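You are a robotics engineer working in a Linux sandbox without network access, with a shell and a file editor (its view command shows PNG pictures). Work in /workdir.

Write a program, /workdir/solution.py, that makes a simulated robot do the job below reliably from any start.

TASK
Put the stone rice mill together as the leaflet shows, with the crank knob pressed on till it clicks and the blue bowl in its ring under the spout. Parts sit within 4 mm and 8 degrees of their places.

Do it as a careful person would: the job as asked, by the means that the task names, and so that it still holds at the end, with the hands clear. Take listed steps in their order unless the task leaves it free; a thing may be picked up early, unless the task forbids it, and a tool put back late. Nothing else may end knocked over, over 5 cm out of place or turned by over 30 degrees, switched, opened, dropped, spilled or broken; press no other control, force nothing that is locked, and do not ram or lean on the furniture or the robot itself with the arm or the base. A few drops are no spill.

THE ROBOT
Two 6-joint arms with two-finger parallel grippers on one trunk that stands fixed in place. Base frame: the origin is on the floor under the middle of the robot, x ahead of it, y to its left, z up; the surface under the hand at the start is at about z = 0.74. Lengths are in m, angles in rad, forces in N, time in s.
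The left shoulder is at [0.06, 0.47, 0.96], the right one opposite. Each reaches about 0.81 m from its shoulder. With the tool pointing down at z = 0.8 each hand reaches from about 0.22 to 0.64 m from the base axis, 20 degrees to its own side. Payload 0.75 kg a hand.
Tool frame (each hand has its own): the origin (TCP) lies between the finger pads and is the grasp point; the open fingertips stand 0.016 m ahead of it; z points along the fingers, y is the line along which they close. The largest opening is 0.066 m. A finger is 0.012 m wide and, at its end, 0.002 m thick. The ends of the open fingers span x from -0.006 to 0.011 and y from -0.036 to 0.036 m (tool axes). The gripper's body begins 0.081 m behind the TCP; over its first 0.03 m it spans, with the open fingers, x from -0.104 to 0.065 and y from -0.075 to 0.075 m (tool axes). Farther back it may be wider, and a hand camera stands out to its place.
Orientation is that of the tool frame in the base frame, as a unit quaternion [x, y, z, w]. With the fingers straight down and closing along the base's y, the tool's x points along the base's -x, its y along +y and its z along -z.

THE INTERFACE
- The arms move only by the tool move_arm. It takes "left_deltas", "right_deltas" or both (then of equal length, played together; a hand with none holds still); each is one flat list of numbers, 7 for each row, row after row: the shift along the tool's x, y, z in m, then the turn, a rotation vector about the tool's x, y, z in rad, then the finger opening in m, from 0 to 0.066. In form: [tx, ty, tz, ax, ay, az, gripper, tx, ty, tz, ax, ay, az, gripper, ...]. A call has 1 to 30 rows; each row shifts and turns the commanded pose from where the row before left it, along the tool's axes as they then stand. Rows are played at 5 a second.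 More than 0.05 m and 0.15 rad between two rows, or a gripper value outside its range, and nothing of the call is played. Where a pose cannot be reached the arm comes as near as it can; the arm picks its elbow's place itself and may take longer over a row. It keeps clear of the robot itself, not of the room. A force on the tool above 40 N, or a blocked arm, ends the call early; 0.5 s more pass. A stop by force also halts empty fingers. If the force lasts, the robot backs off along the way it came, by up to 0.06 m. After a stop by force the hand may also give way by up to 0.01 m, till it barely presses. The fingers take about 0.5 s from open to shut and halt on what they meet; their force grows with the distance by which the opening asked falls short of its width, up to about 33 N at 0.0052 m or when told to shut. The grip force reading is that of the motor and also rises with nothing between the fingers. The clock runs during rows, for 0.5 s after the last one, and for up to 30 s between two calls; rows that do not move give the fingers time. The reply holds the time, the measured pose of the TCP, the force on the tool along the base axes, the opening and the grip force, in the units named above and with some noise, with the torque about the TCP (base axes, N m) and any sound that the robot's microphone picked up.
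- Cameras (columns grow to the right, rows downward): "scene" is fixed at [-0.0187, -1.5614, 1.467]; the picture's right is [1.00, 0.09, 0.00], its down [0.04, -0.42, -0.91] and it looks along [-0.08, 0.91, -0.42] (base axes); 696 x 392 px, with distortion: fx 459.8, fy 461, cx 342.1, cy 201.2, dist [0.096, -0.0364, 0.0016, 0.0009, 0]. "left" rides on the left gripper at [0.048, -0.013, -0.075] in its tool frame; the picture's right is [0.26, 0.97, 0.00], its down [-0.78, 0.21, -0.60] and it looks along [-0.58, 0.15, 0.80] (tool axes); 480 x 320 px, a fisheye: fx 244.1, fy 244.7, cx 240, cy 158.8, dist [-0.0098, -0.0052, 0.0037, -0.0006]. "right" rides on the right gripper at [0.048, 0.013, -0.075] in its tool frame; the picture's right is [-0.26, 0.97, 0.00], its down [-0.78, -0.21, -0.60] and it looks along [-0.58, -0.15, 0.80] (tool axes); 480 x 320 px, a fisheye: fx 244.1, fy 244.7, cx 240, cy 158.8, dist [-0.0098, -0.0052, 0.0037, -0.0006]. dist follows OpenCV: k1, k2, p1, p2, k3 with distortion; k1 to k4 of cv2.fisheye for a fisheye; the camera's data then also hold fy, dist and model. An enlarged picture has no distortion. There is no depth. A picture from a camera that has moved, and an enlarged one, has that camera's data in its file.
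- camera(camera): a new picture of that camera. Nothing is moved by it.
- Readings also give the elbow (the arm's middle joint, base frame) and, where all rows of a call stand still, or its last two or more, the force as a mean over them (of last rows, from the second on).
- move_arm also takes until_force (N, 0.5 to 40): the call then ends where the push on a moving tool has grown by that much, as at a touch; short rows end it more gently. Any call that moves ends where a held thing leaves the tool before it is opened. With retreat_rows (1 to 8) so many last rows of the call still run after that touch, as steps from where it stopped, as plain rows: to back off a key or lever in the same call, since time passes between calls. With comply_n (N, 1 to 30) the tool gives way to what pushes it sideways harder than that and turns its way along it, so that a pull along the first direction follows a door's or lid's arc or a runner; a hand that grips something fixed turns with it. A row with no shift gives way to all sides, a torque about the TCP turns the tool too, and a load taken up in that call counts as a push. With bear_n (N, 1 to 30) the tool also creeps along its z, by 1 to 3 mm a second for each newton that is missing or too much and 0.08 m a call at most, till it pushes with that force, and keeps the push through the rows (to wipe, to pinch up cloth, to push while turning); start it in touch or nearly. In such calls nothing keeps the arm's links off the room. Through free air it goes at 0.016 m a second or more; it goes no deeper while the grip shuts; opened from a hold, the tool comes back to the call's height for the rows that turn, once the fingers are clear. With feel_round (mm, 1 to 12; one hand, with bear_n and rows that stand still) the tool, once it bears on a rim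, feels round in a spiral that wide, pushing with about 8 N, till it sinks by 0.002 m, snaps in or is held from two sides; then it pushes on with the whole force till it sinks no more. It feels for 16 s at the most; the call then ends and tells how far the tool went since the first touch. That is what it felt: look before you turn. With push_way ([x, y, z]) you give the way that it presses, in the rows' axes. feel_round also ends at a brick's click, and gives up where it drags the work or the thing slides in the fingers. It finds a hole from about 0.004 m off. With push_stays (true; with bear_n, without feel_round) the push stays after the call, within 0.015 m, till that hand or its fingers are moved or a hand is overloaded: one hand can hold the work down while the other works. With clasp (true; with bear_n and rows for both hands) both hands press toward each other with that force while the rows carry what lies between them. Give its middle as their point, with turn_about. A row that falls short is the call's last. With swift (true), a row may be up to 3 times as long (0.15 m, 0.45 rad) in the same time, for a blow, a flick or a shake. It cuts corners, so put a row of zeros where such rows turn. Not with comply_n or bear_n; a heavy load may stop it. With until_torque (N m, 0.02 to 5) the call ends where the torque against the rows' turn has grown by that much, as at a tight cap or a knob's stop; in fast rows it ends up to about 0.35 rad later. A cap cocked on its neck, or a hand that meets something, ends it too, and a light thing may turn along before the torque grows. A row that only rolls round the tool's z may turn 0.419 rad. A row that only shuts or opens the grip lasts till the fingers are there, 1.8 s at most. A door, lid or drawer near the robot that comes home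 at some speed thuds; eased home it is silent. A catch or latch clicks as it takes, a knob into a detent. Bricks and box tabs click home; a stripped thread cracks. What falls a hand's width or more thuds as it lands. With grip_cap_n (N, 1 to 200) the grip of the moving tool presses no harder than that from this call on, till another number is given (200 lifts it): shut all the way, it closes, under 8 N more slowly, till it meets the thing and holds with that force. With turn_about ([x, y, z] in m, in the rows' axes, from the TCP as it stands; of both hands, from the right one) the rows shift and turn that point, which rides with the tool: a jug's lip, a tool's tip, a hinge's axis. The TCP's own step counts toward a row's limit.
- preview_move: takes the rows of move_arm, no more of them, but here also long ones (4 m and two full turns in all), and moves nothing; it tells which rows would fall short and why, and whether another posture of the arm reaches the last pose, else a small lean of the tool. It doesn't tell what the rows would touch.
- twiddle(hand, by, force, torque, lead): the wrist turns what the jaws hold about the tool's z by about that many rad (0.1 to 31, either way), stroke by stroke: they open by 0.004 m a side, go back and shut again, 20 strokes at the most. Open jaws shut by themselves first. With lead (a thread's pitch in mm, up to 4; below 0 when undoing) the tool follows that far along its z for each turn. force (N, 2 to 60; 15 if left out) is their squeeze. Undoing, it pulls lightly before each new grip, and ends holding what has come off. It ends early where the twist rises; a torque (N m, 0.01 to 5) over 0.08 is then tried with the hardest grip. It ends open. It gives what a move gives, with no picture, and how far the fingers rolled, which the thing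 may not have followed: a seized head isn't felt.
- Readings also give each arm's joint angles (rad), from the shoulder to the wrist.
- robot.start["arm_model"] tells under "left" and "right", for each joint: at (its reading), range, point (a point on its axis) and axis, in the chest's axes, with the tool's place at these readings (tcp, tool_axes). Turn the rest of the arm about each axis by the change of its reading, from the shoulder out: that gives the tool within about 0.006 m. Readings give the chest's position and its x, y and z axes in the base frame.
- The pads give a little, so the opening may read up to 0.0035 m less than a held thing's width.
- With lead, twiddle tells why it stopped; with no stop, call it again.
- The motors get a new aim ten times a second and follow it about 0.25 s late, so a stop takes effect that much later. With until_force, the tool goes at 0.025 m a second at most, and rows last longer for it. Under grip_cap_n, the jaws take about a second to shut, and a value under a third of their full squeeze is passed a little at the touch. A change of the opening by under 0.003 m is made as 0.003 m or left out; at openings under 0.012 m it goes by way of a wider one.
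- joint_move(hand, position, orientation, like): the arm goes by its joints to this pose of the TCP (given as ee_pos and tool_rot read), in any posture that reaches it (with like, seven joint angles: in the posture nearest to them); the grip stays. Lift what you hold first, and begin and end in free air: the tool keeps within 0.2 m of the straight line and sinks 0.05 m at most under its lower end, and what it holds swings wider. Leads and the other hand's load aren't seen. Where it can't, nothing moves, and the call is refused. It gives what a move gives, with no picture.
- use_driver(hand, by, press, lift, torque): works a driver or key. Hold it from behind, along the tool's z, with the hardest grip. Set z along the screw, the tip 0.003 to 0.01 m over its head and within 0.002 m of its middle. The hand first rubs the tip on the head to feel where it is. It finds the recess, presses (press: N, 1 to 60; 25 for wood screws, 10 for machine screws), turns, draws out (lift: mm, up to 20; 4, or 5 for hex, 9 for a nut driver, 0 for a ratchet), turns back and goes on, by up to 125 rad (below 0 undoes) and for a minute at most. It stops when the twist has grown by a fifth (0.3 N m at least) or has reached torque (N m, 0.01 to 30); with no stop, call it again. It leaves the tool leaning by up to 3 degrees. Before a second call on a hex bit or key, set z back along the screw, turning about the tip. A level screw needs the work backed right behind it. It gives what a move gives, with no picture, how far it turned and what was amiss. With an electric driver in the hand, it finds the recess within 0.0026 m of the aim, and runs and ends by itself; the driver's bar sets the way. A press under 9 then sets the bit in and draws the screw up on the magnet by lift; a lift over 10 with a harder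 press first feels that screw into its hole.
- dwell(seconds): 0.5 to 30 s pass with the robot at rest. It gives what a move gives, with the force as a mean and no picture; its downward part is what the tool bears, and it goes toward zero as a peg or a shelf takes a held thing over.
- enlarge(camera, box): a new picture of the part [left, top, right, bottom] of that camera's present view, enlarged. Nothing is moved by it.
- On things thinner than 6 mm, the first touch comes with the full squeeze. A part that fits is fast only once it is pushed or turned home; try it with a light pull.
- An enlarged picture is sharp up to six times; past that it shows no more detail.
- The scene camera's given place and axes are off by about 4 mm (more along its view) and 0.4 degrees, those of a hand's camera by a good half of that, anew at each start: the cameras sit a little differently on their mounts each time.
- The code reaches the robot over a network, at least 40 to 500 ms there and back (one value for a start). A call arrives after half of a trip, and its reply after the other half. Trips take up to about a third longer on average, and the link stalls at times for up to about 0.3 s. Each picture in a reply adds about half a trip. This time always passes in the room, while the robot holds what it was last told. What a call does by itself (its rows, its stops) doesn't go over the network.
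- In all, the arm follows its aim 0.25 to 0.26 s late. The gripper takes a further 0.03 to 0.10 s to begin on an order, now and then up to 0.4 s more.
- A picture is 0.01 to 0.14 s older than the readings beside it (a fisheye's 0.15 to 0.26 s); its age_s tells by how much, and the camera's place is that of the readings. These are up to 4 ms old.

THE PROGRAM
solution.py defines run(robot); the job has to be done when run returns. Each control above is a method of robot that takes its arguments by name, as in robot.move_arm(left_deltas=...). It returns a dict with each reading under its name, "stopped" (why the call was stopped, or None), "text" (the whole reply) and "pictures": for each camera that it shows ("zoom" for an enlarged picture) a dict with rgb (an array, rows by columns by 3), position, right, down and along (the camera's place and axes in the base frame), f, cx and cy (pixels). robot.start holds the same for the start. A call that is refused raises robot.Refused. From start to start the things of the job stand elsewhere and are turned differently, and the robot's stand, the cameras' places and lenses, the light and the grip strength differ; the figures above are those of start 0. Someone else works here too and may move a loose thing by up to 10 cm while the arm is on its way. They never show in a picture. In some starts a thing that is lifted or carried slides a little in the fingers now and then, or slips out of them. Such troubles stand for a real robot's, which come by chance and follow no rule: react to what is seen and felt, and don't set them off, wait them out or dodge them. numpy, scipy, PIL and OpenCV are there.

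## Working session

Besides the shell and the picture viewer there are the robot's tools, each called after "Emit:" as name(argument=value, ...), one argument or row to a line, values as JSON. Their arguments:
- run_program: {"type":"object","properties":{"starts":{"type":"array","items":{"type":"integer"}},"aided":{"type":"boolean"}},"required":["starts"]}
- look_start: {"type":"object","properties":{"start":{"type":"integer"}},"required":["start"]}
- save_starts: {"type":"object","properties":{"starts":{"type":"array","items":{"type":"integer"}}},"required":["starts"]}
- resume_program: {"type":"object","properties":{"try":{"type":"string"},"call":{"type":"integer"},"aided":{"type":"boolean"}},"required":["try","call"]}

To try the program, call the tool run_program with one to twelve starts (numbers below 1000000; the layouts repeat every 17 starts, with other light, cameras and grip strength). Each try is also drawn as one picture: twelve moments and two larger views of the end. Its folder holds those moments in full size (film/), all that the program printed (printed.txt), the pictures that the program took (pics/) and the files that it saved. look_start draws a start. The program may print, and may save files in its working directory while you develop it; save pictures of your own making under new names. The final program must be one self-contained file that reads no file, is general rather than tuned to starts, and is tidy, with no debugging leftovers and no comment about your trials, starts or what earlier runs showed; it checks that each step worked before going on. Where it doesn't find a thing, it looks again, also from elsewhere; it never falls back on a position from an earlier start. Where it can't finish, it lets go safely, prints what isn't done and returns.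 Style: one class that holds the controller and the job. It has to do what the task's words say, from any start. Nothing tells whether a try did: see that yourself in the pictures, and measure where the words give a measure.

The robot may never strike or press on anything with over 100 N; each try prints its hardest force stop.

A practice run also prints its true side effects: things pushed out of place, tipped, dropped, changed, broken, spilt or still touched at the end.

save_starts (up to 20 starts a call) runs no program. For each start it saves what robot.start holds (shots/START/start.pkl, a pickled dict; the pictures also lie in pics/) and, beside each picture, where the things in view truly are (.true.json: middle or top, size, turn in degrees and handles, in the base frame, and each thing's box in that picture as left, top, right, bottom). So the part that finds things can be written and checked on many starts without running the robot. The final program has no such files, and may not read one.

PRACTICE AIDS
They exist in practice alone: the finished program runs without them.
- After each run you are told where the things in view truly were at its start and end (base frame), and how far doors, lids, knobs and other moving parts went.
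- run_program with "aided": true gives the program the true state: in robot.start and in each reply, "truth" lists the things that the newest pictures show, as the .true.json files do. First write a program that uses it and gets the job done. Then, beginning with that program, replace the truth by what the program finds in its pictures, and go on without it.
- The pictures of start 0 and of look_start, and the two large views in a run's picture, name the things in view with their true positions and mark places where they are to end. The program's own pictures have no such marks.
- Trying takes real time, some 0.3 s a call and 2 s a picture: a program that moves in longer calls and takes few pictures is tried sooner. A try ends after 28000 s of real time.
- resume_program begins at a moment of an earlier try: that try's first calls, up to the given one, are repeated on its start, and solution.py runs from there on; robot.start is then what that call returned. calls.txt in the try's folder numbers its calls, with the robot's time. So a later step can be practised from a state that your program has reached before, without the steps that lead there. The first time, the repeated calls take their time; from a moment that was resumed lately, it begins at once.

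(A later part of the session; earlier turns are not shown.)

```bash
cd /workdir && cat src/a_geometry.py src/b_shapes.py
```

```text
"""Puts the stone rice mill together with two arms and their hand cameras.

The cameras find every thing by fitting the outline of its known shape to the
edges in their pictures. The arms first calibrate themselves on the mill base.
Each part is then carried to its place, by way of the board where it has to
change hands or be stood up, lined up by both cameras and lowered by feel.
"""
from itertools import product
from types import SimpleNamespace as Record

import cv2
import numpy as np
from scipy.optimize import least_squares
from scipy.spatial import ConvexHull
from scipy.spatial.transform import Rotation

MM = 0.001
DEG = np.pi / 180
X, Y, Z = np.eye(3)


# ---------------------------------------------------------------- geometry

def norm(v):
    return np.linalg.norm(v, axis=-1)


def unit(v):
    return v / (norm(v)[..., None] + 1e-12)


def wrap(angle):
    return (angle + np.pi) % (2 * np.pi) - np.pi


def shift(offset):
    """Pose, or stack of poses, that only shifts."""
    offset = np.asarray(offset, float)
    T = np.zeros(offset.shape[:-1] + (4, 4)) + np.eye(4)
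    T[..., :3, 3] = offset
    return T


def turn(vector):
    """Pose, or stack of poses, that only turns by a rotation vector."""
    vector = np.asarray(vector, float)
    T = shift(0 * vector)
    T[..., :3, :3] = Rotation.from_rotvec(vector.reshape(-1, 3)).as_matrix().reshape(vector.shape + (3,))
    return T


def spin(axis, angle):
    cross, angle = np.cross(np.eye(3), axis), np.asarray(angle, float)[..., None, None]
    T = np.zeros(angle.shape[:-2] + (4, 4)) + np.eye(4)
    T[..., :3, :3] += np.sin(angle) * cross + (1 - np.cos(angle)) * (cross @ cross)
    return T


def twist(motion, pivot):
    """Pose that turns about the pivot by motion[:3] and shifts by motion[3:]."""
    return shift(pivot + motion[..., 3:]) @ turn(motion[..., :3]) @ shift(-pivot)


def gap(start, end):
    """The motion that twists one pose, about its origin, into another."""
    return np.r_[rotation_vector(end @ inverse(start)), origin(end) - origin(start)]


def inverse(T):
    return np.linalg.inv(T)


def origin(T):
    return T[..., :3, 3]


def rotation_vector(T):
    return Rotation.from_matrix(T[..., :3, :3]).as_rotvec()


def rotate(T, vectors):
    return vectors @ np.swapaxes(T[..., :3, :3], -1, -2)


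def apply(T, points):
    points = np.asarray(points, float)
    return rotate(T, points) + (origin(T) if points.ndim == 1 else origin(T)[..., None, :])


def heading(vector):
    return np.arctan2(vector[..., 1], vector[..., 0])


def angle_between(a, b):
    return np.arctan2(norm(np.cross(a, b)), np.sum(a * b, axis=-1))


def turn_onto(a, b):
    """Shortest turn that brings direction a onto direction b."""
    return spin(unit(np.cross(a, b)), angle_between(a, b))


def changed(record, **fields):
    return Record(**{**vars(record), **fields})


def grid(*axes):
    return np.stack(np.meshgrid(*axes, indexing='ij'), -1).reshape(-1, len(axes))


def span(reach, step):
    """Values about zero, at most one step apart, out to the reach on both sides."""
    return np.linspace(-reach, reach, 2 * int(np.ceil(reach / step)) + 1)


# -------------------------------------------------------------- kinematics

HANDS = ('left', 'right')
SHOULDER = {'left': np.array([0.06, 0.47, 0.96]), 'right': np.array([0.06, -0.47, 0.96])}
UPPER_ARM, FOREARM, HAND_LENGTH = np.array([0.0595, 0.0, 0.3]), 0.3, 0.1998
MOUNT = {'left': np.array([47.7, -12.55, -75]) * MM, 'right': np.array([47.7, 12.55, -75]) * MM}
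JOINT_LOW = np.array([-2.5, -1.7, 0.45, -2.2, 0.25, -2.85])
JOINT_HIGH = np.array([2.5, 1.15, 2.9, 2.2, 2.05, 2.85])


def other(hand):
    return 'left' if hand == 'right' else 'right'


def arm_frames(hand, q):
    """Poses of the elbow, the wrist and the tool at the joint angles q."""
    elbow = shift(SHOULDER[hand]) @ spin(Z, q[..., 0]) @ spin(Y, q[..., 1]) @ shift(UPPER_ARM)
    wrist = elbow @ spin(Y, q[..., 2]) @ shift(FOREARM * Z)
    tool = wrist @ spin(Z, q[..., 3]) @ spin(Y, q[..., 4]) @ spin(Z, q[..., 5]) @ shift(HAND_LENGTH * Z)
    return elbow, wrist, tool


def forward(hand, q):
    return arm_frames(hand, q)[2]


def joints(hand, T):
    """Joint angles for the tool pose T; the arm is stretched out where T is too far."""
    wrist = origin(T) - HAND_LENGTH * T[..., :3, 2] - SHOULDER[hand]
    upper, crook = norm(UPPER_ARM), np.arctan2(UPPER_ARM[0], UPPER_ARM[2])
    bend = np.arccos(np.clip((norm(wrist) ** 2 - upper ** 2 - FOREARM ** 2) / (2 * upper * FOREARM), -1, 1))
    waist = heading(wrist)
    lean = (np.arctan2(norm(wrist[..., :2]), wrist[..., 2])
            - np.arctan2(FOREARM * np.sin(bend), upper + FOREARM * np.cos(bend)))
    M = spin(Y, -lean - bend) @ spin(Z, -waist) @ T
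    return np.stack([waist, lean - crook, bend + crook, heading(M[..., :3, 2]),
                     np.arccos(np.clip(M[..., 2, 2], -1, 1)), np.arctan2(M[..., 2, 1], -M[..., 2, 0])], -1)


def joint_room(q):
    """How far the nearest joint is from the end of its working range."""
    return np.minimum(q - JOINT_LOW, JOINT_HIGH - q).min(-1)


# ------------------------------------------------------------------ shapes

def lathe(profile, x=0.0, y=0.0):
    """Round solid from its (radius, height) corners in mm, counter-clockwise."""
    corners = np.array(profile, float) * MM
    sides = np.roll(corners, -1, 0) - corners
    at = np.array([x, y, 0]) * MM
    middle = (corners[:, 1].min() + corners[:, 1].max()) / 2
    return Record(round=True, at=at, corners=corners, sides=sides, normals=unit(sides[:, ::-1] * [1, -1]),
                  middle=at + middle * Z, radius=norm(corners - [0, middle]).max())


def hull(corners):
    """Convex solid from its corners in mm."""
    corners = np.array(corners, float) * MM
    mesh = ConvexHull(corners)
    edges = [(*corners[np.intersect1d(mesh.simplices[a], mesh.simplices[b])], *mesh.equations[[a, b], :3])
             for a, row in enumerate(mesh.neighbors) for b in row
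             if a < b and mesh.equations[a, :3] @ mesh.equations[b, :3] < 0.95]
    middle = (corners.min(0) + corners.max(0)) / 2
    return Record(round=False, planes=np.unique(mesh.equations.round(7), axis=0), edges=edges,
                  faces=corners[mesh.simplices], middle=middle, radius=norm(corners - middle).max())


def block(xs, ys, zs):
    return hull(list(product(xs, ys, zs)))


def finger(side, opening):
    """One finger in the tool frame, as two stacked solids."""
    sections = [((-3.5, 7.5), 2, 16.5), ((-15, 25), 27, -45), ((-20, 30), 44, -81)]
    rings = [[(x, side * (opening / MM / 2 + 0.7 + y), z) for x in xs for y in (0, thick)] for xs, thick, z in sections]
    return [hull(rings[0] + rings[1]), hull(rings[1] + rings[2])]


def solid_rim(solid, eye, step):
    """Points, tangents and outward normals along the edges of a solid that face the eye."""
    pieces = []

    def add_line(start, end, normal):
        count = max(1, int(norm(end - start) / step))
        along = (np.arange(count)[:, None] + 0.5) / count
        pieces.append((start + along * (end - start), unit(end - start) + 0 * along, unit(normal) + 0 * along))

    if not solid.round:
        for start, end, a, b in solid.edges:
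            if max(a @ (eye - start), b @ (eye - start)) > 0:
                add_line(start, end, a + b)
        return pieces
    eye = eye - solid.at
    reach, bearing = norm(eye[:2]) + 1e-9, heading(eye)
    for i, (r, z) in enumerate(solid.corners):
        before, after = solid.normals[i - 1], solid.normals[i]
        if r > 0:
            count = max(12, int(2 * np.pi * r / step))
            angle = (np.arange(count) + 0.37 * i) * 2 * np.pi / count
            a, b = (n[0] * (reach * np.cos(angle - bearing) - r) + n[1] * (eye[2] - z) > 0 for n in (before, after))
            angle = angle[(a != b) | (a & b & (before @ after < 0.9))]
            out, mean = np.c_[np.cos(angle), np.sin(angle), 0 * angle], unit(before + after)
            pieces.append((solid.at + r * out + z * Z, out @ np.array([Y, -X, Z]), mean[0] * out + mean[1] * Z))
        grazing = (after[0] * r + after[1] * (z - eye[2])) / (after[0] * reach) if after[0] > 0.02 else 1
        if abs(grazing) < 1:
            for angle in bearing + np.arccos(grazing) * np.array([1, -1]):
                plane = np.array([[np.cos(angle), np.sin(angle), 0], Z])
                start = solid.at + solid.corners[i] @ plane
                add_line(start, start + solid.sides[i] @ plane, after @ plane)
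    return pieces


def solid_hit(solid, starts, ways):
    """Least t > 0 at which each ray start + t * way meets the solid."""
    with np.errstate(all='ignore'):
        if not solid.round:
            closing = ways @ solid.planes[:, :3].T + 1e-12
            t = -(starts @ solid.planes[:, :3].T + solid.planes[:, 3]) / closing
            enter, leave = np.where(closing < 0, t, 0).max(1), np.where(closing > 0, t, np.inf).min(1)
            return np.where(leave > np.maximum(enter, 0), np.maximum(enter, 0), np.inf)
        (r, z), (dr, dz) = solid.corners.T, solid.sides.T
        (px, py, pz), (wx, wy, wz) = (starts - solid.at).T[..., None], ways.T[..., None]
        flat, slope = abs(dz) < 1e-6, dr / dz
        level = r + slope * (pz - z)
        a, b = wx ** 2 + wy ** 2 - (slope * wz) ** 2, px * wx + py * wy - level * slope * wz
        root = np.sqrt(b ** 2 - a * (px ** 2 + py ** 2 - level ** 2))
        t = np.where(flat, (z - pz) / wz, np.array([-b - root, -b + root]) / a)
        along = np.where(flat, (np.hypot(px + t * wx, py + t * wy) - r) / dr, (pz + t * wz - z) / dz)
        return np.where((t > 0) & (along >= 0) & (along <= 1) & (2 * r + dr > 0), t, np.inf).min((0, 2))


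def solid_distance(solid, points):
    """Distance of each point from the solid, below zero inside it."""
    if not solid.round:
        return (points @ solid.planes[:, :3].T + solid.planes[:, 3]).max(1)
    local = points - solid.at
    r, z = norm(local[:, :2])[:, None] - solid.corners[:, 0], local[:, 2:] - solid.corners[:, 1]
    dr, dz = solid.sides.T
    along = np.clip((r * dr + z * dz) / (dr ** 2 + dz ** 2), 0, 1)
    crossings = ((z > 0) != (z > dz)) & ((z * dr - r * dz) * dz > 0)
    return np.hypot(r - along * dr, z - along * dz).min(1) * np.where(crossings.sum(1) % 2, -1, 1)


def hit(body, starts, ways):
    """Least t > 0 at which each ray start + t * way, in the base frame, meets the body."""
    back = inverse(body.pose)
    starts, ways = apply(back, starts + 0 * ways), rotate(back, ways)
    t = np.full(len(ways), np.inf)
    for solid in body.shape:
        near = norm(np.cross(solid.middle - starts, unit(ways))) < solid.radius
        if near.any():
            t[near] = np.minimum(t[near], solid_hit(solid, starts[near], ways[near]))
    return t


def distance(bodies, points, limit):
    """Distance of each point from the nearest of the bodies, up to the limit."""
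    flat = points.reshape(-1, 3)
    least = np.full(len(flat), limit)
    for body in bodies:
        local = apply(inverse(body.pose), flat)
        for solid in body.shape:
            offset = local - solid.middle
            near = np.flatnonzero(np.einsum('ij,ij->i', offset, offset) < (solid.radius + limit) ** 2)
            if len(near):
                least[near] = np.minimum(least[near], solid_distance(solid, local[near]))
    return least.reshape(points.shape[:-1])


def skin(shape, step):
    """Points spread over the surface of a shape."""
    points = []
    for solid in shape:
        if not solid.round:
            points += [np.linspace(a, b, int(norm(b - a) / step) + 2) for a, b, _, _ in solid.edges]
            for a, b, c in solid.faces:
                shares = grid(*(np.linspace(0, 1, int(norm(end - a) / step) + 2) for end in (b, c)))
                points.append(a + shares[shares.sum(1) <= 1] @ [b - a, c - a])
            continue
        for corner, side in zip(solid.corners, solid.sides):
            for r, z in corner + np.arange(0, 1, step / norm(side))[:, None] * side:
                angle = np.linspace(0, 2 * np.pi, max(8, int(2 * np.pi * r / step)), endpoint=False)
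                points.append(solid.at + np.c_[r * np.cos(angle), r * np.sin(angle), z + 0 * angle])
    points = np.concatenate(points)
    return points[np.unique((points / step).round(), axis=0, return_index=True)[1]]


# The mill's frame lies on the board under the pivot, with x toward the spout.
BASIN = lathe([(0, 71), (91, 71), (100, 79), (100, 111.5), (91, 111.5), (88, 98), (64, 98), (64, 112),
               (9.25, 112), (8.25, 111), (8.25, 90), (0, 90)])
MILL = [BASIN, block((-105, 220), (-75, 75), (0, 11)),
        lathe([(31, 11), (34, 11), (34, 15.5), (31, 15.5)], x=170),
        block((96, 137), (-22, 22), (84, 95)), block((96, 135), (13, 22), (95, 108)),
        block((96, 135), (-22, -13), (95, 108)),
        block((45, 66), (-68, 68), (11, 71)), block((-66, -45), (-68, 68), (11, 71))]
# The board's frame lies in the middle of its top, with x toward the end that has the three holders.
BOARD = [block((-420, 420), (-180, 180), (-12, 0))] + [
    lathe([(bore, 0), (radius, 0), (radius, height), (bore, height)], x, y)
    for x, y, bore, radius, height in ((350, 110, 13.5, 24, 12), (360, 0, 6.5, 17, 14), (270, -110, 9.2, 19, 12))]
LEAFLET = [hull([(x, y, z) for x in (-520, 70) for y, z in ((215, -12), (450, -12), (330, 280), (450, 280))])]
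GRIPPER_BODY = [block((-104, 65), (-75, 75), (-111, -81)), block((-45, 85), (-50, 50), (-150, -111))]

# Each part's frame lies in the middle of its underside, with z up as it sits in the mill.
SHAPES = {
    'peg': [lathe([(0, 0), (6.4, 0), (8, 1.6), (8, 44.4), (6.4, 46), (0, 46)])],
    'bush': [lathe([(9.3, 0), (12.85, 0), (12.85, 15.8), (11.8, 18), (9.3, 18), (8.35, 16.8), (8.35, 1.2)])],
    'stone': [lathe([(0, 18), (13, 18), (13, 0), (64, 0), (64, 38), (0, 38)]),
              hull([(x, side * y, z) for x, y in ((-50, 13), (95, 13), (99, 7)) for side in (1, -1) for z in (38, 60)]),
              lathe([(0, 60), (6.35, 60), (6.35, 60.05), (0, 60.05)], x=83),
              lathe([(0, 38), (13, 38), (13, 38.05), (0, 38.05)], y=38)],
    'pin': [lathe([(0, 0), (4.8, 0), (6, 1.2), (6, 22), (11.9, 22), (11.9, 27), (5.9, 27), (5.9, 91), (0, 91)])],
    'grip': [lathe([(7.35, 0), (13.4, 0), (13.4, 55), (7.35, 55), (6.6, 54), (6.6, 1)])],
    'knob': [lathe([(0, 10), (6.25, 10), (6.25, 0), (13.5, 0), (13.5, 16), (9, 21), (0, 21)])],
    'hopper': [lathe([(11.5, 0), (12.4, 0), (12.4, 16), (17.1, 16), (29.1, 56), (29.1, 66), (28, 66), (28, 56),
                      (16, 17), (11.5, 16.5)])],
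    'bowl': [lathe([(0, 0), (25.5, 0), (31, 7), (36.3, 14), (41, 23), (43, 33), (45.1, 42.5), (42.4, 42.5), (40.2, 33),
                    (38.1, 23), (33, 15), (27, 9), (20, 6), (0, 5)])],
}


def resting_pose(shape, tilt):
    """Pose of a shape that rests on z = 0 with its axis tilted, its middle over the origin."""
    r, z = shape[0].corners.T
    middle = apply(spin(Y, tilt), shape[0].middle)
    return shift([-middle[0], 0, -(z * np.cos(tilt) - r * np.sin(tilt)).min()]) @ spin(Y, tilt)


def holds(point, width, depths=(0, 6, 11), lean=0):
    """Ways to hold a part at a point (mm): from both sides, at any tilt about the closing line, deep or shallow."""
    side, tilt, depth = grid([1, -1] if any(point[:2]) else [1], np.arange(-175, 181, 5) * DEG, depths).T
    x, y, z = np.array(point) * MM
    anchor = shift(np.c_[x + 0 * side, y * side, z + 0 * side]) @ spin(X, -lean * DEG * side)
    facing = spin(Z, np.pi * (side < 0) * (y == 0))
    return Record(poses=anchor @ facing @ spin(Y, np.pi - tilt) @ shift(-2 * MM * X - np.outer(depth, Z) * MM),
                  costs=0.04 * (depth - depths[0]), width=width * MM)


def new_part(name, colours, tilts, grasps, parent, mouth, depth, either_way_up=False):
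    """A part, with the colours that mark it, the tilts at which it can rest and the ways to hold it.

    It goes into or onto its parent at the mouth, a point in the parent's frame, by the depth (mm).
    """
    shape = SHAPES[name]
    turns = spin(Z, np.arange(0, 360, 15 if len(shape) == 1 else 360) * DEG)
    flipped = twist(np.r_[np.pi * Y, 0, 0, 0], shape[0].middle) @ turns
    return Record(name=name, shape=shape, colours=colours, grasps=grasps, either_way_up=either_way_up,
                  parent=parent, mouth=np.array(mouth) * MM, depth=depth * MM, round=len(shape) == 1,
                  rests=[resting_pose(shape, tilt * DEG) for tilt in tilts],
                  likenesses=np.concatenate([turns, flipped]) if either_way_up else turns,
                  radius=max(norm(solid.middle - shape[0].middle) + solid.radius for solid in shape),
                  skin=skin(shape, shape[0].radius / 5), pose=None, score=0.0, in_hand=None, seated=False)


def leaflet_parts():
    """The loose parts in the order of the leaflet."""
    return [new_part('peg', ['rosewood'], [0, 90], holds((0, 0, 38), 16, (0, 3, 6, 11)), 'mill', (0, 0, 112), 22, True),
            new_part('bush', ['bronze'], [0, 90, 180], holds((0, 0, 11), 25.7, (3, 6, 9)), 'peg', (0, 0, 46), 24),
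            new_part('stone', ['rosewood', 'grey'], [0], holds((3, 0, 54), 26, (3, 6, 9)), 'mill', (0, 0, 136), 24),
            new_part('pin', ['bamboo'], [0, 95.4], holds((0, 0, 50), 11.8), 'stone', (83, 0, 60), 22),
            new_part('grip', ['red'], [0, 90], holds((0, 0, 36), 26.8), 'pin', (0, 0, 91), 64, True),
            new_part('knob', ['rosewood'], [0, 90, 180], holds((0, 0, 9), 27, (4, 7, 10)), 'pin', (0, 0, 91), 9),
            new_part('hopper', ['grey'], [0, 73.5, 180], holds((0, 0, 61), 58.2, (-4, 0, 5)), 'stone', (0, 38, 38), 16),
            new_part('bowl', ['grey', 'blue'], [0], holds((0, 42.3, 36), 3, (6, 9), 12), 'mill', (170, 0, 15.5), 4)]
```

```bash
cd /workdir && cat src/c_vision.py src/d_finding.py
```

```text
# ------------------------------------------------------------------ vision

def project(view, points):
    local = apply(inverse(view.pose), points)
    return view.centre + view.focal * local[..., :2] / np.maximum(local[..., 2:], 1e-3)


def rays(view, pixels):
    return rotate(view.pose, np.c_[(pixels - view.centre) / view.focal, np.ones(len(pixels))])


def in_picture(view, pixels, border=4):
    return ((pixels > border) & (pixels < np.array(view.image.shape[1::-1]) - 1 - border)).all(-1)


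def pixel_size(view, point):
    return norm(point - origin(view.pose)) / view.focal[0]


def middle_of(body):
    return apply(body.pose, body.shape[0].middle)


def outline(body, view, others=(), spacing=5.0):
    """Points and tangents of the body's edges that the view shows, some pixels apart."""
    eye = origin(view.pose)
    step = spacing * pixel_size(view, middle_of(body))
    pieces = [piece for solid in body.shape for piece in solid_rim(solid, apply(inverse(body.pose), eye), step)]
    points, tangents, normals = (rotate(body.pose, np.concatenate(column)) for column in zip(*pieces))
    points = points + origin(body.pose)
    lengths = np.cumsum(norm(np.cross(tangents, unit(points - eye))))  # thins out foreshortened edges
    seen = np.flatnonzero((np.diff(lengths.astype(int), prepend=0) > 0) & in_picture(view, project(view, points), -60))
    for blocker in (body, *others, *view.blockers):
        starts = points[seen] + 0.3 * MM * normals[seen]
        seen = seen[hit(blocker, starts, eye - starts) > 1]
    return points[seen], tangents[seen]


def edge_directions(view, blur):
    """Picture of the edges' directions, as the cosine and sine of twice their angle."""
    if blur not in view.directions:
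        log = np.log(view.image)
        dx, dy = cv2.Sobel(log, -1, 1, 0) / 8, cv2.Sobel(log, -1, 0, 1) / 8
        power = (dx ** 2 + dy ** 2).sum(2) + 0.03 ** 2
        field = np.dstack([(dy ** 2 - dx ** 2).sum(2) / power, -2 * (dx * dy).sum(2) / power])
        view.directions[blur] = cv2.GaussianBlur(field, (0, 0), blur) * (1 + blur) / 2
    return view.directions[blur]


def agreement(view, points, tangents, motions, blur):
    """For each motion, how well the moved outline runs along the picture's edges."""
    field, scores = edge_directions(view, blur), []
    for chunk in np.array_split(motions, 1 + len(motions) * len(points) // 200000):
        pixels = project(view, apply(chunk, points))
        dx, dy = np.moveaxis(unit(project(view, apply(chunk, points + 0.1 * MM * tangents)) - pixels), -1, 0)
        shown = in_picture(view, pixels)
        column, row = np.moveaxis(np.where(shown[..., None], pixels + 0.5, 0).astype(int), -1, 0)
        found = field[row, column]
        scores.append((shown * (found[..., 0] * (dx ** 2 - dy ** 2) + found[..., 1] * 2 * dx * dy)).sum(1))
    return np.concatenate(scores)


def search(body, views, motions, others=(), blur=2.0):
    """Moves the body by the one of the motions that suits the views best; gives its score."""
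    outlines = [outline(body, view, others, 8.0) for view in views]
    scores = sum(agreement(view, *line, motions, blur) for view, line in zip(views, outlines))
    body.pose = motions[scores.argmax()] @ body.pose
    return scores.max() / (20 + sum(len(points) for points, _ in outlines))


def nearby_edges(view, pixels, normals, reach):
    """Offsets and contrasts of the three strongest edges along each normal."""
    offsets = np.arange(-reach - 1, reach + 1.01, 0.5)
    lines = (pixels[:, None] + offsets[:, None] * normals[:, None]).astype(np.float32)
    aside = (normals[:, None, ::-1] * [1, -1]).astype(np.float32)
    colours = sum(cv2.remap(view.image, lines + gap * aside, None, cv2.INTER_LINEAR,
                            borderMode=cv2.BORDER_REPLICATE) for gap in (-1.5, 0, 1.5))
    slope = norm(colours[:, 2:] - colours[:, :-2])
    peaks = np.where((slope[:, 1:-1] > slope[:, :-2]) & (slope[:, 1:-1] >= slope[:, 2:]), slope[:, 1:-1], 0)
    line, best = np.arange(len(pixels))[:, None], np.argsort(-peaks, 1)[:, :3]
    a, b, c = (slope[line, best + i] for i in range(3))
    return (offsets[best + 2] + 0.25 * np.clip((a - c) / (a - 2 * b + c - 1e-9), -1, 1),
            peaks[line, best] / colours[line, best + 2].mean(2))


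def slack(turns, shifts, frame=np.eye(4)):
    """Columns of the likely errors of a pose: turns about, and shifts along, the frame's axes."""
    sizes = np.r_[turns * np.ones(3), shifts * np.ones(3)]
    return (np.kron(np.eye(2), frame[:3, :3]) * sizes)[:, sizes > 0]


def fit(loose, views, others=(), view_slack=slack(0.15 * DEG, 0.4 * MM)):
    """Fits bodies, given with their slack, to the edges in the views, which give a little too.

    Each body is left with its new pose, the share of its outline that lies on an edge
    (match), the number of outline points in view (seen) and the error left (doubt).
    """
    bodies = [body for body, _ in loose]
    views = [changed(view) for view in views]
    items = bodies + views
    bases = [basis for _, basis in loose] + [view_slack] * len(views)
    pivots = [middle_of(body) for body in bodies] + [origin(view.pose) for view in views]
    first = [item.pose for item in items]
    ends = np.cumsum([0] + [basis.shape[1] for basis in bases])
    state = np.zeros(ends[-1])
    for reach, spread in ((7, 2.5), (5, 1.4), (3, 0.8), (3, 0.7)):
        rows, found, owners = [np.zeros((0, len(state)))], [np.zeros((2, 0, 3))], [np.zeros(0)]
        for (b, body), (v, view) in product(enumerate(bodies), enumerate(views, len(bodies))):
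            points, tangents = outline(body, view, [*others, *(rest for rest in bodies if rest is not body)])
            shown = in_picture(view, project(view, points))
            if not shown.any():
                continue
            points, tangents = points[shown], tangents[shown]
            pixels = project(view, points)
            normals = unit(project(view, points + 0.1 * MM * tangents) - pixels)[:, ::-1] * [1, -1]
            pull = np.stack([((project(view, points + 1e-5 * axis) - pixels) * normals).sum(1) / 1e-5
                             for axis in (X, Y, Z)], 1)
            row = np.zeros((len(points), len(state)))
            for i, sign in ((b, 1), (v, -1)):
                row[:, ends[i]:ends[i + 1]] = sign * np.c_[np.cross(points - pivots[i], pull), pull] @ bases[i]
            rows.append(row)
            found.append(nearby_edges(view, pixels, normals, reach))
            owners.append(np.full(len(points), b))
        rows, owners, (offsets, contrasts) = np.concatenate(rows), np.concatenate(owners), np.concatenate(found, 1)
        step = np.zeros(len(state))
        for _ in range(8):
            likely = np.minimum(contrasts / 0.08, 1) ** 2 * np.exp(-((offsets - (rows @ step)[:, None]) / spread) ** 2 / 2)
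            total = likely.sum(1) + 1e-9
            weights = total / (total + 0.08)
            weighted = rows.T * weights / (2 * spread) ** 2
            information = weighted @ rows + np.eye(len(state))
            step = np.linalg.solve(information, weighted @ ((likely * offsets).sum(1) / total) - state)
        state += step
        for i, item in enumerate(items):
            item.pose = twist(bases[i] @ state[ends[i]:ends[i + 1]], pivots[i]) @ first[i]
    covariance = np.linalg.inv(information)
    for b, body in enumerate(bodies):
        body.seen = int((owners == b).sum())
        body.match = weights[owners == b].sum() / max(1, body.seen)
        body.doubt = bases[b] @ covariance[ends[b]:ends[b + 1], ends[b]:ends[b + 1]] @ bases[b].T


def sight_mill(view, guess, reach):
    """The mill base as one view shows it, when that camera may be turned by up to reach."""
    mill, eye = Record(shape=MILL, pose=guess), origin(view.pose)
    along = unit(middle_of(mill) - eye)
    across = unit(np.cross(along, Z))
    axes = np.array([across, np.cross(along, across), along])
    for swing, step, roll, blur in ((reach, 0.012, reach / 2, 3.0), (0.02, 0.005, 0.025, 1.5)):
        options = grid(span(swing, step), span(swing, step), span(roll, 0.03), span(reach / 20, 0.008))
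        search(mill, [view], twist(np.c_[options[:, :3] @ axes, np.outer(options[:, 3], along)], eye), blur=blur)
    for _ in range(2):
        fit([(mill, slack(3 * DEG, 10 * MM))], [view])
    return mill


def spot_mill(view, height):
    """The mill base anywhere on the table: first its round basin, then the way it is turned."""
    angles = np.linspace(0, 2 * np.pi, 48, endpoint=False)
    circle = np.c_[np.cos(angles), np.sin(angles), 0 * angles]
    points = np.concatenate([r * MM * circle + 112 * MM * Z for r in (100, 91, 64)])
    places = shift(grid(np.arange(0.25, 0.85, 0.006), np.arange(-0.55, 0.6, 0.006), height + span(0.025, 0.025)))
    places = places[in_picture(view, project(view, origin(places) + 0.11 * Z))]
    place = places[agreement(view, points, np.tile(np.cross(Z, circle), (3, 1)), places, 2.0).argmax()]
    turned = [Record(shape=MILL, pose=place @ spin(Z, yaw)) for yaw in np.arange(0, 360, 4) * DEG]
    nudges = shift(grid(span(4 * MM, 4 * MM), span(4 * MM, 4 * MM), [0]))
    return sight_mill(view, max(turned, key=lambda mill: search(mill, [view], nudges, blur=3.0)).pose, 0.04)


def bed_colour(view, mill_in_camera):
    """Colour of the neutral grey bed stone, by which a camera's cast is taken out."""
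    points = grid(span(0.04, 0.008), span(0.04, 0.008), [112 * MM])
    pixels = project(view, apply(view.pose @ mill_in_camera, points))
    column, row = pixels[in_picture(view, pixels)].astype(int).T
    return np.median(view.image[row, column], axis=0)


# Mean, spread and correlation of log(red / green) and log(green / blue), against the grey bed stone.
COLOURS = {'mat': (-0.22, 0.08, 0.045, 0.035, 0.0), 'board': (0.10, 0.19, 0.035, 0.045, 0.6),
           'grey': (0.0, 0.01, 0.035, 0.045, 0.6), 'blue': (-0.27, -0.24, 0.13, 0.11, 0.7),
           'rosewood': (0.33, 0.20, 0.075, 0.09, 0.8), 'bronze': (0.45, 0.72, 0.09, 0.18, 0.6),
           'red': (0.75, 0.15, 0.17, 0.1, 0.0), 'bamboo': (0.14, 0.43, 0.045, 0.085, 0.6)}


def coloured(view, names):
    """Mask of the pixels that have one of the colours."""
    if view.colours is None:
        log = np.log(cv2.GaussianBlur(view.image, (0, 0), 0.8) / view.white).astype(np.float32)
        costs = []
        for mean_a, mean_b, spread_a, spread_b, link in COLOURS.values():
            a, b = (log[..., 0] - log[..., 1] - mean_a) / spread_a, (log[..., 1] - log[..., 2] - mean_b) / spread_b
            costs.append((a * a + b * b - 2 * link * a * b) / (1 - link ** 2) + 2 * np.log(spread_a * spread_b))
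        view.colours = np.argmin(costs, axis=0)
    return np.isin(view.colours, [list(COLOURS).index(name) for name in names])


def spot_board(views, mill):
    """The board under the mill: the rectangle that holds the most wood and the least mat."""
    cell, cells = 4 * MM, np.arange(-175, 176)
    points = origin(mill.pose) + grid(cells, cells, [0]) * cell
    votes = np.zeros(len(points))
    for view in views:
        pixels = project(view, points)
        shown = np.flatnonzero(in_picture(view, pixels))
        column, row = (pixels[shown] + 0.5).astype(int).T
        votes[shown] += (1.0 * coloured(view, ['board']) - coloured(view, ['mat']))[row, column]
    votes = np.sign(votes).reshape(len(cells), -1).astype(np.float32)
    options = []
    for yaw in span(30, 1):
        turned = cv2.warpAffine(votes, cv2.getRotationMatrix2D((175, 175), -yaw, 1), votes.shape)
        inside = cv2.boxFilter(turned, -1, (211, 91))[125:226, 125:226]
        place = (np.array([*np.unravel_index(inside.argmax(), inside.shape), 50]) - 50) * cell
        options.append((inside.max(), shift(origin(mill.pose)) @ spin(Z, yaw * DEG) @ shift(place) @ spin(Z, -np.pi / 2)))
    board = Record(shape=BOARD, pose=max(options, key=lambda option: option[0])[1])
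    fit([(board, slack([0, 0, 1 * DEG], [4 * MM, 4 * MM, 0]))], views, [mill])
    return board


def silhouette(view, bodies):
    """Mask of the pixels whose ray meets one of the bodies."""
    height, width = view.image.shape[:2]
    ways = rays(view, grid(np.arange(1, height, 3), np.arange(1, width, 3))[:, ::-1])
    met = np.any([np.isfinite(hit(body, origin(view.pose), ways)) for body in bodies], axis=0)
    return cv2.resize(met.reshape(len(range(1, height, 3)), -1) * 1.0, (width, height)) > 0.5


def on_level(view, pixel, height):
    way = rays(view, np.array([pixel], float))[0]
    return origin(view.pose) + way * (height - view.pose[2, 3]) / min(way[2], -0.05)


def colour_spots(view, part, known, height):
    """Pixels at which the part's own colour stands out, the likeliest first."""
    hidden = cv2.dilate(silhouette(view, [*known, *view.blockers]) * 1.0, np.ones((7, 7))) > 0
    mask = cv2.morphologyEx((coloured(view, part.colours[:1]) & ~hidden).astype(np.float32), cv2.MORPH_OPEN,
                            np.ones((2, 2)))
    size = 0.55 * part.shape[0].radius / pixel_size(view, on_level(view, np.array(mask.shape[::-1]) / 2, height))
    response = cv2.GaussianBlur(mask, (0, 0), size) - cv2.GaussianBlur(mask, (0, 0), 2 * size)
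    peaks = (response >= cv2.dilate(response, np.ones((int(3 * size) | 1,) * 2))) & (response > 0.035)
    return np.argwhere(peaks)[np.argsort(-response[peaks]), ::-1]


def rate(body, view, others):
    """How well the view bears the body out at its pose: from 0 to about 1, by its edges and colours."""
    points, tangents = outline(body, view, others)
    whole = len(outline(body, changed(view, blockers=[]))[0])
    edges = agreement(view, points, tangents, np.eye(4)[None], 1.0)[0] / max(len(points), 0.75 * whole, 1)
    eye, middle = origin(view.pose), middle_of(body)
    pixels = project(view, middle) + grid(*[span(1.25, 0.04)] * 2) * body.radius / pixel_size(view, middle)
    pixels = pixels[in_picture(view, pixels, 0)]
    if not len(pixels):
        return 0.0
    ways = rays(view, pixels)
    own, rest = hit(body, eye, ways), np.min([hit(b, eye, ways) for b in (*others, *view.blockers)], axis=0)
    column, row = (pixels + 0.5).astype(int).T
    marked, inside = coloured(view, body.colours)[row, column], own < rest
    filled = (marked & inside).sum() / max(inside.sum(), 0.6 * np.isfinite(own).sum(), 1)
    return edges * min(1.0, filled / (0.25 if body.name == 'hopper' else 0.75))


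def rest_slack(body):
    """How far a part that rests on something may be off: one on its side may also lie aslant."""
    lying = abs(body.pose[2, 2]) < 0.7
    turns = [0, 4 * DEG, 5 * DEG] if lying else [0, 0, 0 if body.round else 5 * DEG]
    return slack(turns, [5 * MM, 5 * MM, (2 if lying else 0.7) * MM], spin(Z, heading(body.pose[:3, 2])))


def settle(body, views, others, reach):
    """Refines the pose of a resting part that is known to within reach."""
    size = pixel_size(views[-1], middle_of(body))
    turns = span(8 * DEG, 2 * size / body.radius) if rest_slack(body)[2].any() else [0]
    step = max(2 * size, reach / 12)
    search(body, views, twist(grid([0], [0], turns, span(reach, step), span(reach, step), [0]), middle_of(body)),
           others, blur=2.0 if step < 3 * size else 4.0)
    fit([(body, rest_slack(body))], views, others)
    body.score = np.mean([rate(body, view, others) for view in views])


def supported(place, bodies):
    """Whether the place lies on a top face of one of the bodies."""
    below, above = distance(bodies, place + np.outer([-1 * MM, 6 * MM], Z), 0.01)
    return below < 3 * MM < above


def identify(part, view, point, others, levels):
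    """The part's best resting pose near the ray through the point, on a top face at one of the levels."""
    pixel, guesses = project(view, point), {}
    for (kind, rest), level in product(enumerate(part.rests), levels):
        rise = apply(rest, part.shape[0].middle)[2]
        place = on_level(view, pixel, level + rise) - rise * Z
        if not supported(place, others):
            continue
        turned = abs(rest[2, 2]) < 0.7 or not part.round
        steps = span(0.9 * part.shape[0].radius, 5 * pixel_size(view, place))
        for yaw in np.arange(0, 180 if part.either_way_up else 360, 15) * DEG if turned else [0.0]:
            body = changed(part, pose=shift(place) @ spin(Z, yaw) @ rest)
            score = search(body, [view], shift(grid(steps, steps, [0])), blur=4.0)
            guesses.setdefault(kind, []).append((score, body))
    best = changed(part, score=0.0)
    for kind, scored in guesses.items():
        for _, body in sorted(scored, key=lambda guess: -guess[0])[:3]:
            settle(body, [view], others, 8 * pixel_size(view, point))
            body.score *= 1.0 if kind == 0 else 0.9  # most parts stand upright
            best = max(best, body, key=lambda b: b.score)
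    return best
```

```bash
cd /workdir && cat src/e_planning.py
```

```text
# ---------------------------------------------------------------- planning

SIGHT = unit(np.array([-0.48, 0.0, 0.88]))  # the hand camera's clearest way, between the fingers
CAMERA = np.array([0.048, 0.0, -0.075])
WIDE_OPEN = 0.066
FINGER_TIP = 16.5 * MM
CARRY_COST = 1.2
FINGER_SKIN = np.r_[[(x * MM, y * MM, FINGER_TIP) for x in (-3.5, 7.5) for y in (0, 2)], skin(finger(1, 0), 9 * MM)]
LOW_POINTS = np.array([(x * MM, 0, z * MM, 1) for x, z in ((-3.5, 16.5), (7.5, 16.5), (-104, -81), (65, -81))])
LOW_MARGINS = np.array([0, 0, 6.8, 6.8]) * MM
BODY_SKIN = skin(GRIPPER_BODY, 22 * MM)
FOREARM_SHAPE = [block((-40, 40), (-40, 40), (-340, 40))]
WRIST_SHAPE = [block((-40, 40), (-40, 40), (-220, -150))]


def gripper_points(opening):
    one = FINGER_SKIN + opening / 2 * Y
    return np.r_[one, one * [1, -1, 1], BODY_SKIN]


def gripper_body(T, opening):
    return Record(shape=finger(1, opening) + finger(-1, opening) + GRIPPER_BODY + WRIST_SHAPE, pose=T)


def arm_bodies(hand, T, opening):
    return [gripper_body(T, opening), Record(shape=FOREARM_SHAPE, pose=arm_frames(hand, joints(hand, T))[1])]


def clearance(hand, poses, opening, bodies, load=None, limit=0.03):
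    """Room around the arm and its load at each tool pose, beyond a margin that grows up the hand."""
    points = gripper_points(opening)
    margins = np.minimum(0.07 * (FINGER_TIP - points[:, 2]), 10 * MM)
    if load is not None:
        points, margins = np.r_[points, load], np.r_[margins, np.zeros(len(load))]
    room = (distance(bodies, apply(poses, points), limit + 10 * MM) - margins).min(-1)
    elbow, wrist, tool = (origin(T) for T in arm_frames(hand, joints(hand, poses)))
    links = np.concatenate([np.linspace(elbow, wrist, 8), np.linspace(wrist, 0.7 * wrist + 0.3 * tool, 3)])
    return np.minimum(room, distance(bodies, links, limit + 0.05).min(0) - 0.05)


def strain(hand, poses):
    """Cost of the arm's posture at each pose; infinite out of reach."""
    q = joints(hand, poses)
    cost = 0.3 * abs(q[..., 3]) + 0.15 * abs(q[..., 5]) + 6 * np.maximum(0.95 - q[..., 2], 0) ** 2
    return np.where(joint_room(q) > 0, cost + 3 * np.maximum(0.25 - joint_room(q), 0), np.inf)


def viewpoints(hand, target, options):
    """Tool poses that look at the target, for rows of (distance, bearing, elevation, roll).

    The bearing counts from the way from the shoulder to the target.
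    """
    reach, bearing, elevation, roll = np.transpose(options)
    line = spin(Z, heading(target - SHOULDER[hand]) + bearing) @ spin(Y, np.pi / 2 + elevation) @ spin(Z, roll)
    return shift(target) @ line @ shift(-np.multiply.outer(reach, Z)) @ turn_onto(SIGHT, Z) @ shift(-CAMERA)


def straight(start, end, step=5 * MM):
    """Poses along a straight line, without the first."""
    motion = gap(start, end)
    count = int(max(norm(motion[3:]) / step, norm(motion[:3]) / (5 * step))) + 1
    return twist(np.outer(np.arange(1, count + 1) / count, motion), origin(start)) @ start


def sweep(hand, start, end):
    """Poses along which the joints turn evenly while the tool's height changes evenly."""
    a, b = joints(hand, start), joints(hand, end)
    count = int(max(abs(b - a).max() / 0.06, norm(origin(end) - origin(start)) / 0.012)) + 1
    shares = np.arange(1, count + 1)[:, None] / count
    poses = forward(hand, a + shares * (b - a))
    level = poses.copy()
    level[:, 2, 3] = start[2, 3] + shares[:, 0] * (end[2, 3] - start[2, 3])
    return level if joint_room(joints(hand, level)).min() > -0.1 else poses


def raised(hand, T, height, drawn_in=0.0):
    """The pose lifted to a height and drawn toward the shoulder, further if reach demands it."""
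    inward = unit((SHOULDER[hand] - origin(T)) * [1, 1, 0])
    poses = shift(max(height - T[2, 3], 0) * Z + np.outer(drawn_in + np.arange(0, 0.2, 0.005), inward)) @ T
    return poses[np.argmax(joint_room(joints(hand, poses)) > 0)]


def route(hand, start, end, opening, bodies, load=None):
    """The lowest way between two tool poses that keeps clear of the bodies, or None."""
    best, best_room = None, -2 * MM
    ends = clearance(hand, np.array([start, end]), opening, bodies, load)
    floor = min(start[2, 3], end[2, 3])
    for height, drawn_in in product((0, 0.03, 0.06, 0.1, 0.14, 0.19, 0.25, 0.32), (0, 0.06, 0.14)):
        if floor + height > 1.25:
            break
        a, b = (raised(hand, T, floor + height, drawn_in) for T in (start, end))
        path = np.concatenate([straight(start, a, 0.012), sweep(hand, a, b), straight(b, end, 0.012)])
        if joint_room(joints(hand, path)).min() < min(joint_room(joints(hand, start)), 0) - 0.1:
            continue
        near_ends = [room - 1 * MM + 0.15 * norm(origin(path) - origin(T)) for room, T in zip(ends, (start, end))]
        room = (clearance(hand, path, opening, bodies, load) - np.minimum(np.minimum(*near_ends), 0.018)).min()
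        if room > 0:
            return path
        if room > best_room:
            best, best_room = path, room
    return best


def posture_cost(hand, poses, place):
    """Cost of working at each tool pose and of coming down to it, with no obstacle but the place's floor."""
    lean = np.arccos(np.clip(-poses[..., 2, 2], -1, 1))
    room = (poses[..., 2, :] @ LOW_POINTS.T - LOW_MARGINS).min(-1) - place.floor
    cost = np.full(lean.shape, np.inf)
    fair = (lean < 61 * DEG) & (abs(poses[..., 2, 1]) < 0.25) & (room > 0)
    if fair.any():
        cost[fair] = (0.5 * lean[fair] ** 2 + lean[fair] ** 4 + 0.5 * np.maximum(poses[fair][:, 2, 0], 0)
                      + np.maximum(strain(hand, poses[fair]), strain(hand, shift(place.lift * Z) @ poses[fair])))
    return cost + place.costs, cramp(room)


def cramp(room):
    return np.where(room > 0.3 * MM, 0.8 * np.clip(1 - room / (6 * MM), 0, 1) ** 2, np.inf)


def best_hold(hand, part, place, grasp, bodies):
    """The cheapest clear way to hold the part by the grasp at the place: its cost, tool pose and opening."""
    poses = place.poses @ grasp
    costs, least_cramp = posture_cost(hand, poses, place)
    best = Record(cost=np.inf)
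    for i, (extra, charge) in product(np.argsort(costs), ((24 * MM, 0.0), (12 * MM, 0.2))):
        if costs[i] + least_cramp[i] + charge < best.cost - 0.05:
            opening = min(part.grasps.width + extra, WIDE_OPEN)
            way = shift(np.outer([0, 0.012, 0.03], Z)) @ poses[i]
            room = clearance(hand, way, opening, [*bodies, changed(part, pose=place.poses[i])], limit=6 * MM).min()
            cost = costs[i] + max(cramp(room), least_cramp[i]) + charge
            if cost < best.cost:
                best = Record(cost=cost, hand=hand, tool=poses[i], pose=place.poses[i], opening=opening)
    return best


def resting_place(part, pose, cost=0.0):
    return Record(poses=pose @ part.likenesses, costs=cost, lift=0.05, seat=False,
                  floor=apply(pose, part.skin)[:, 2].min())


def free_places(part, board, bodies):
    """Ways to set the part down on the board, at a few roomy spots within reach."""
    spots = apply(board.pose, grid(span(0.37, 0.015), span(0.14, 0.015), [0]))
    blockers = [changed(body, shape=body.shape[1:]) if body is board else body for body in bodies]
    room = distance(blockers, spots + np.array([[[0, 0, 0.01]], [[0, 0, 0.05]]]), 0.13).min(0)
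    worth = np.minimum(room, part.shape[0].radius + 0.05)
    anchors = [(0.3, 0), (0.33, 0.13), (0.33, -0.13), (0.42, 0.33), (0.42, -0.33), (0.5, 0.2), (0.5, -0.2)]
    anchors += [middle_of(part)[:2]]
    places = []
    for spot in spots[list({(worth - 0.4 * norm(spots[:, :2] - anchor)).argmax() for anchor in anchors})]:
        for rest in part.rests:
            lying = abs(rest[2, 2]) < 0.7
            for yaw in np.arange(0, 360, 20) * DEG if lying or not part.round else [0.0]:
                pose = shift(spot) @ spin(Z, yaw) @ rest
                gap_left = distance(blockers, apply(pose, part.skin) + 0.02 * Z * [[[0]], [[1]]], 0.02).min()
                if gap_left > 8 * MM:
                    places.append(resting_place(part, pose, 1.5 * lying + 40 * (0.02 - gap_left)))
    return places


def plan_carry(part, places, bodies):
    """First leg of the cheapest chain of carries from the first place to the last: how to pick up, and where to.

    The chain is sought with costs that leave out the obstacles, which are then looked at only along it.
    """
    holds = list(product(HANDS, part.grasps.poses))
    extra = np.tile(part.grasps.costs, 2)
    table = extra + [np.concatenate([sum(posture_cost(hand, place.poses @ part.grasps.poses[:, None], place)).min(1)
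                                     for hand in HANDS]) for place in places]
    checked = {}
    while True:
        reached, chains = np.r_[0, np.full(len(places) - 1, np.inf)], [[] for _ in places]
        for _ in range(4):
            taken = reached[:-1, None] + table[:-1]
            totals = taken.min(0) + table + CARRY_COST
            for p in np.flatnonzero(totals.min(1) < reached)[::-1]:
                k = totals[p].argmin()
                source = taken[:, k].argmin()
                reached[p], chains[p] = totals[p, k], chains[source] + [(source, k), (p, k)]
        unchecked = [link for link in chains[-1] if link not in checked]
        if not unchecked:
            chain = chains[-1]
            return Record(cost=reached[-1], hold=checked[chain[0]], place=places[chain[1][0]]) if chain else None
        for p, k in unchecked:
            checked[p, k] = best_hold(holds[k][0], part, places[p], holds[k][1], bodies)
            table[p, k] = checked[p, k].cost + extra[k]
```

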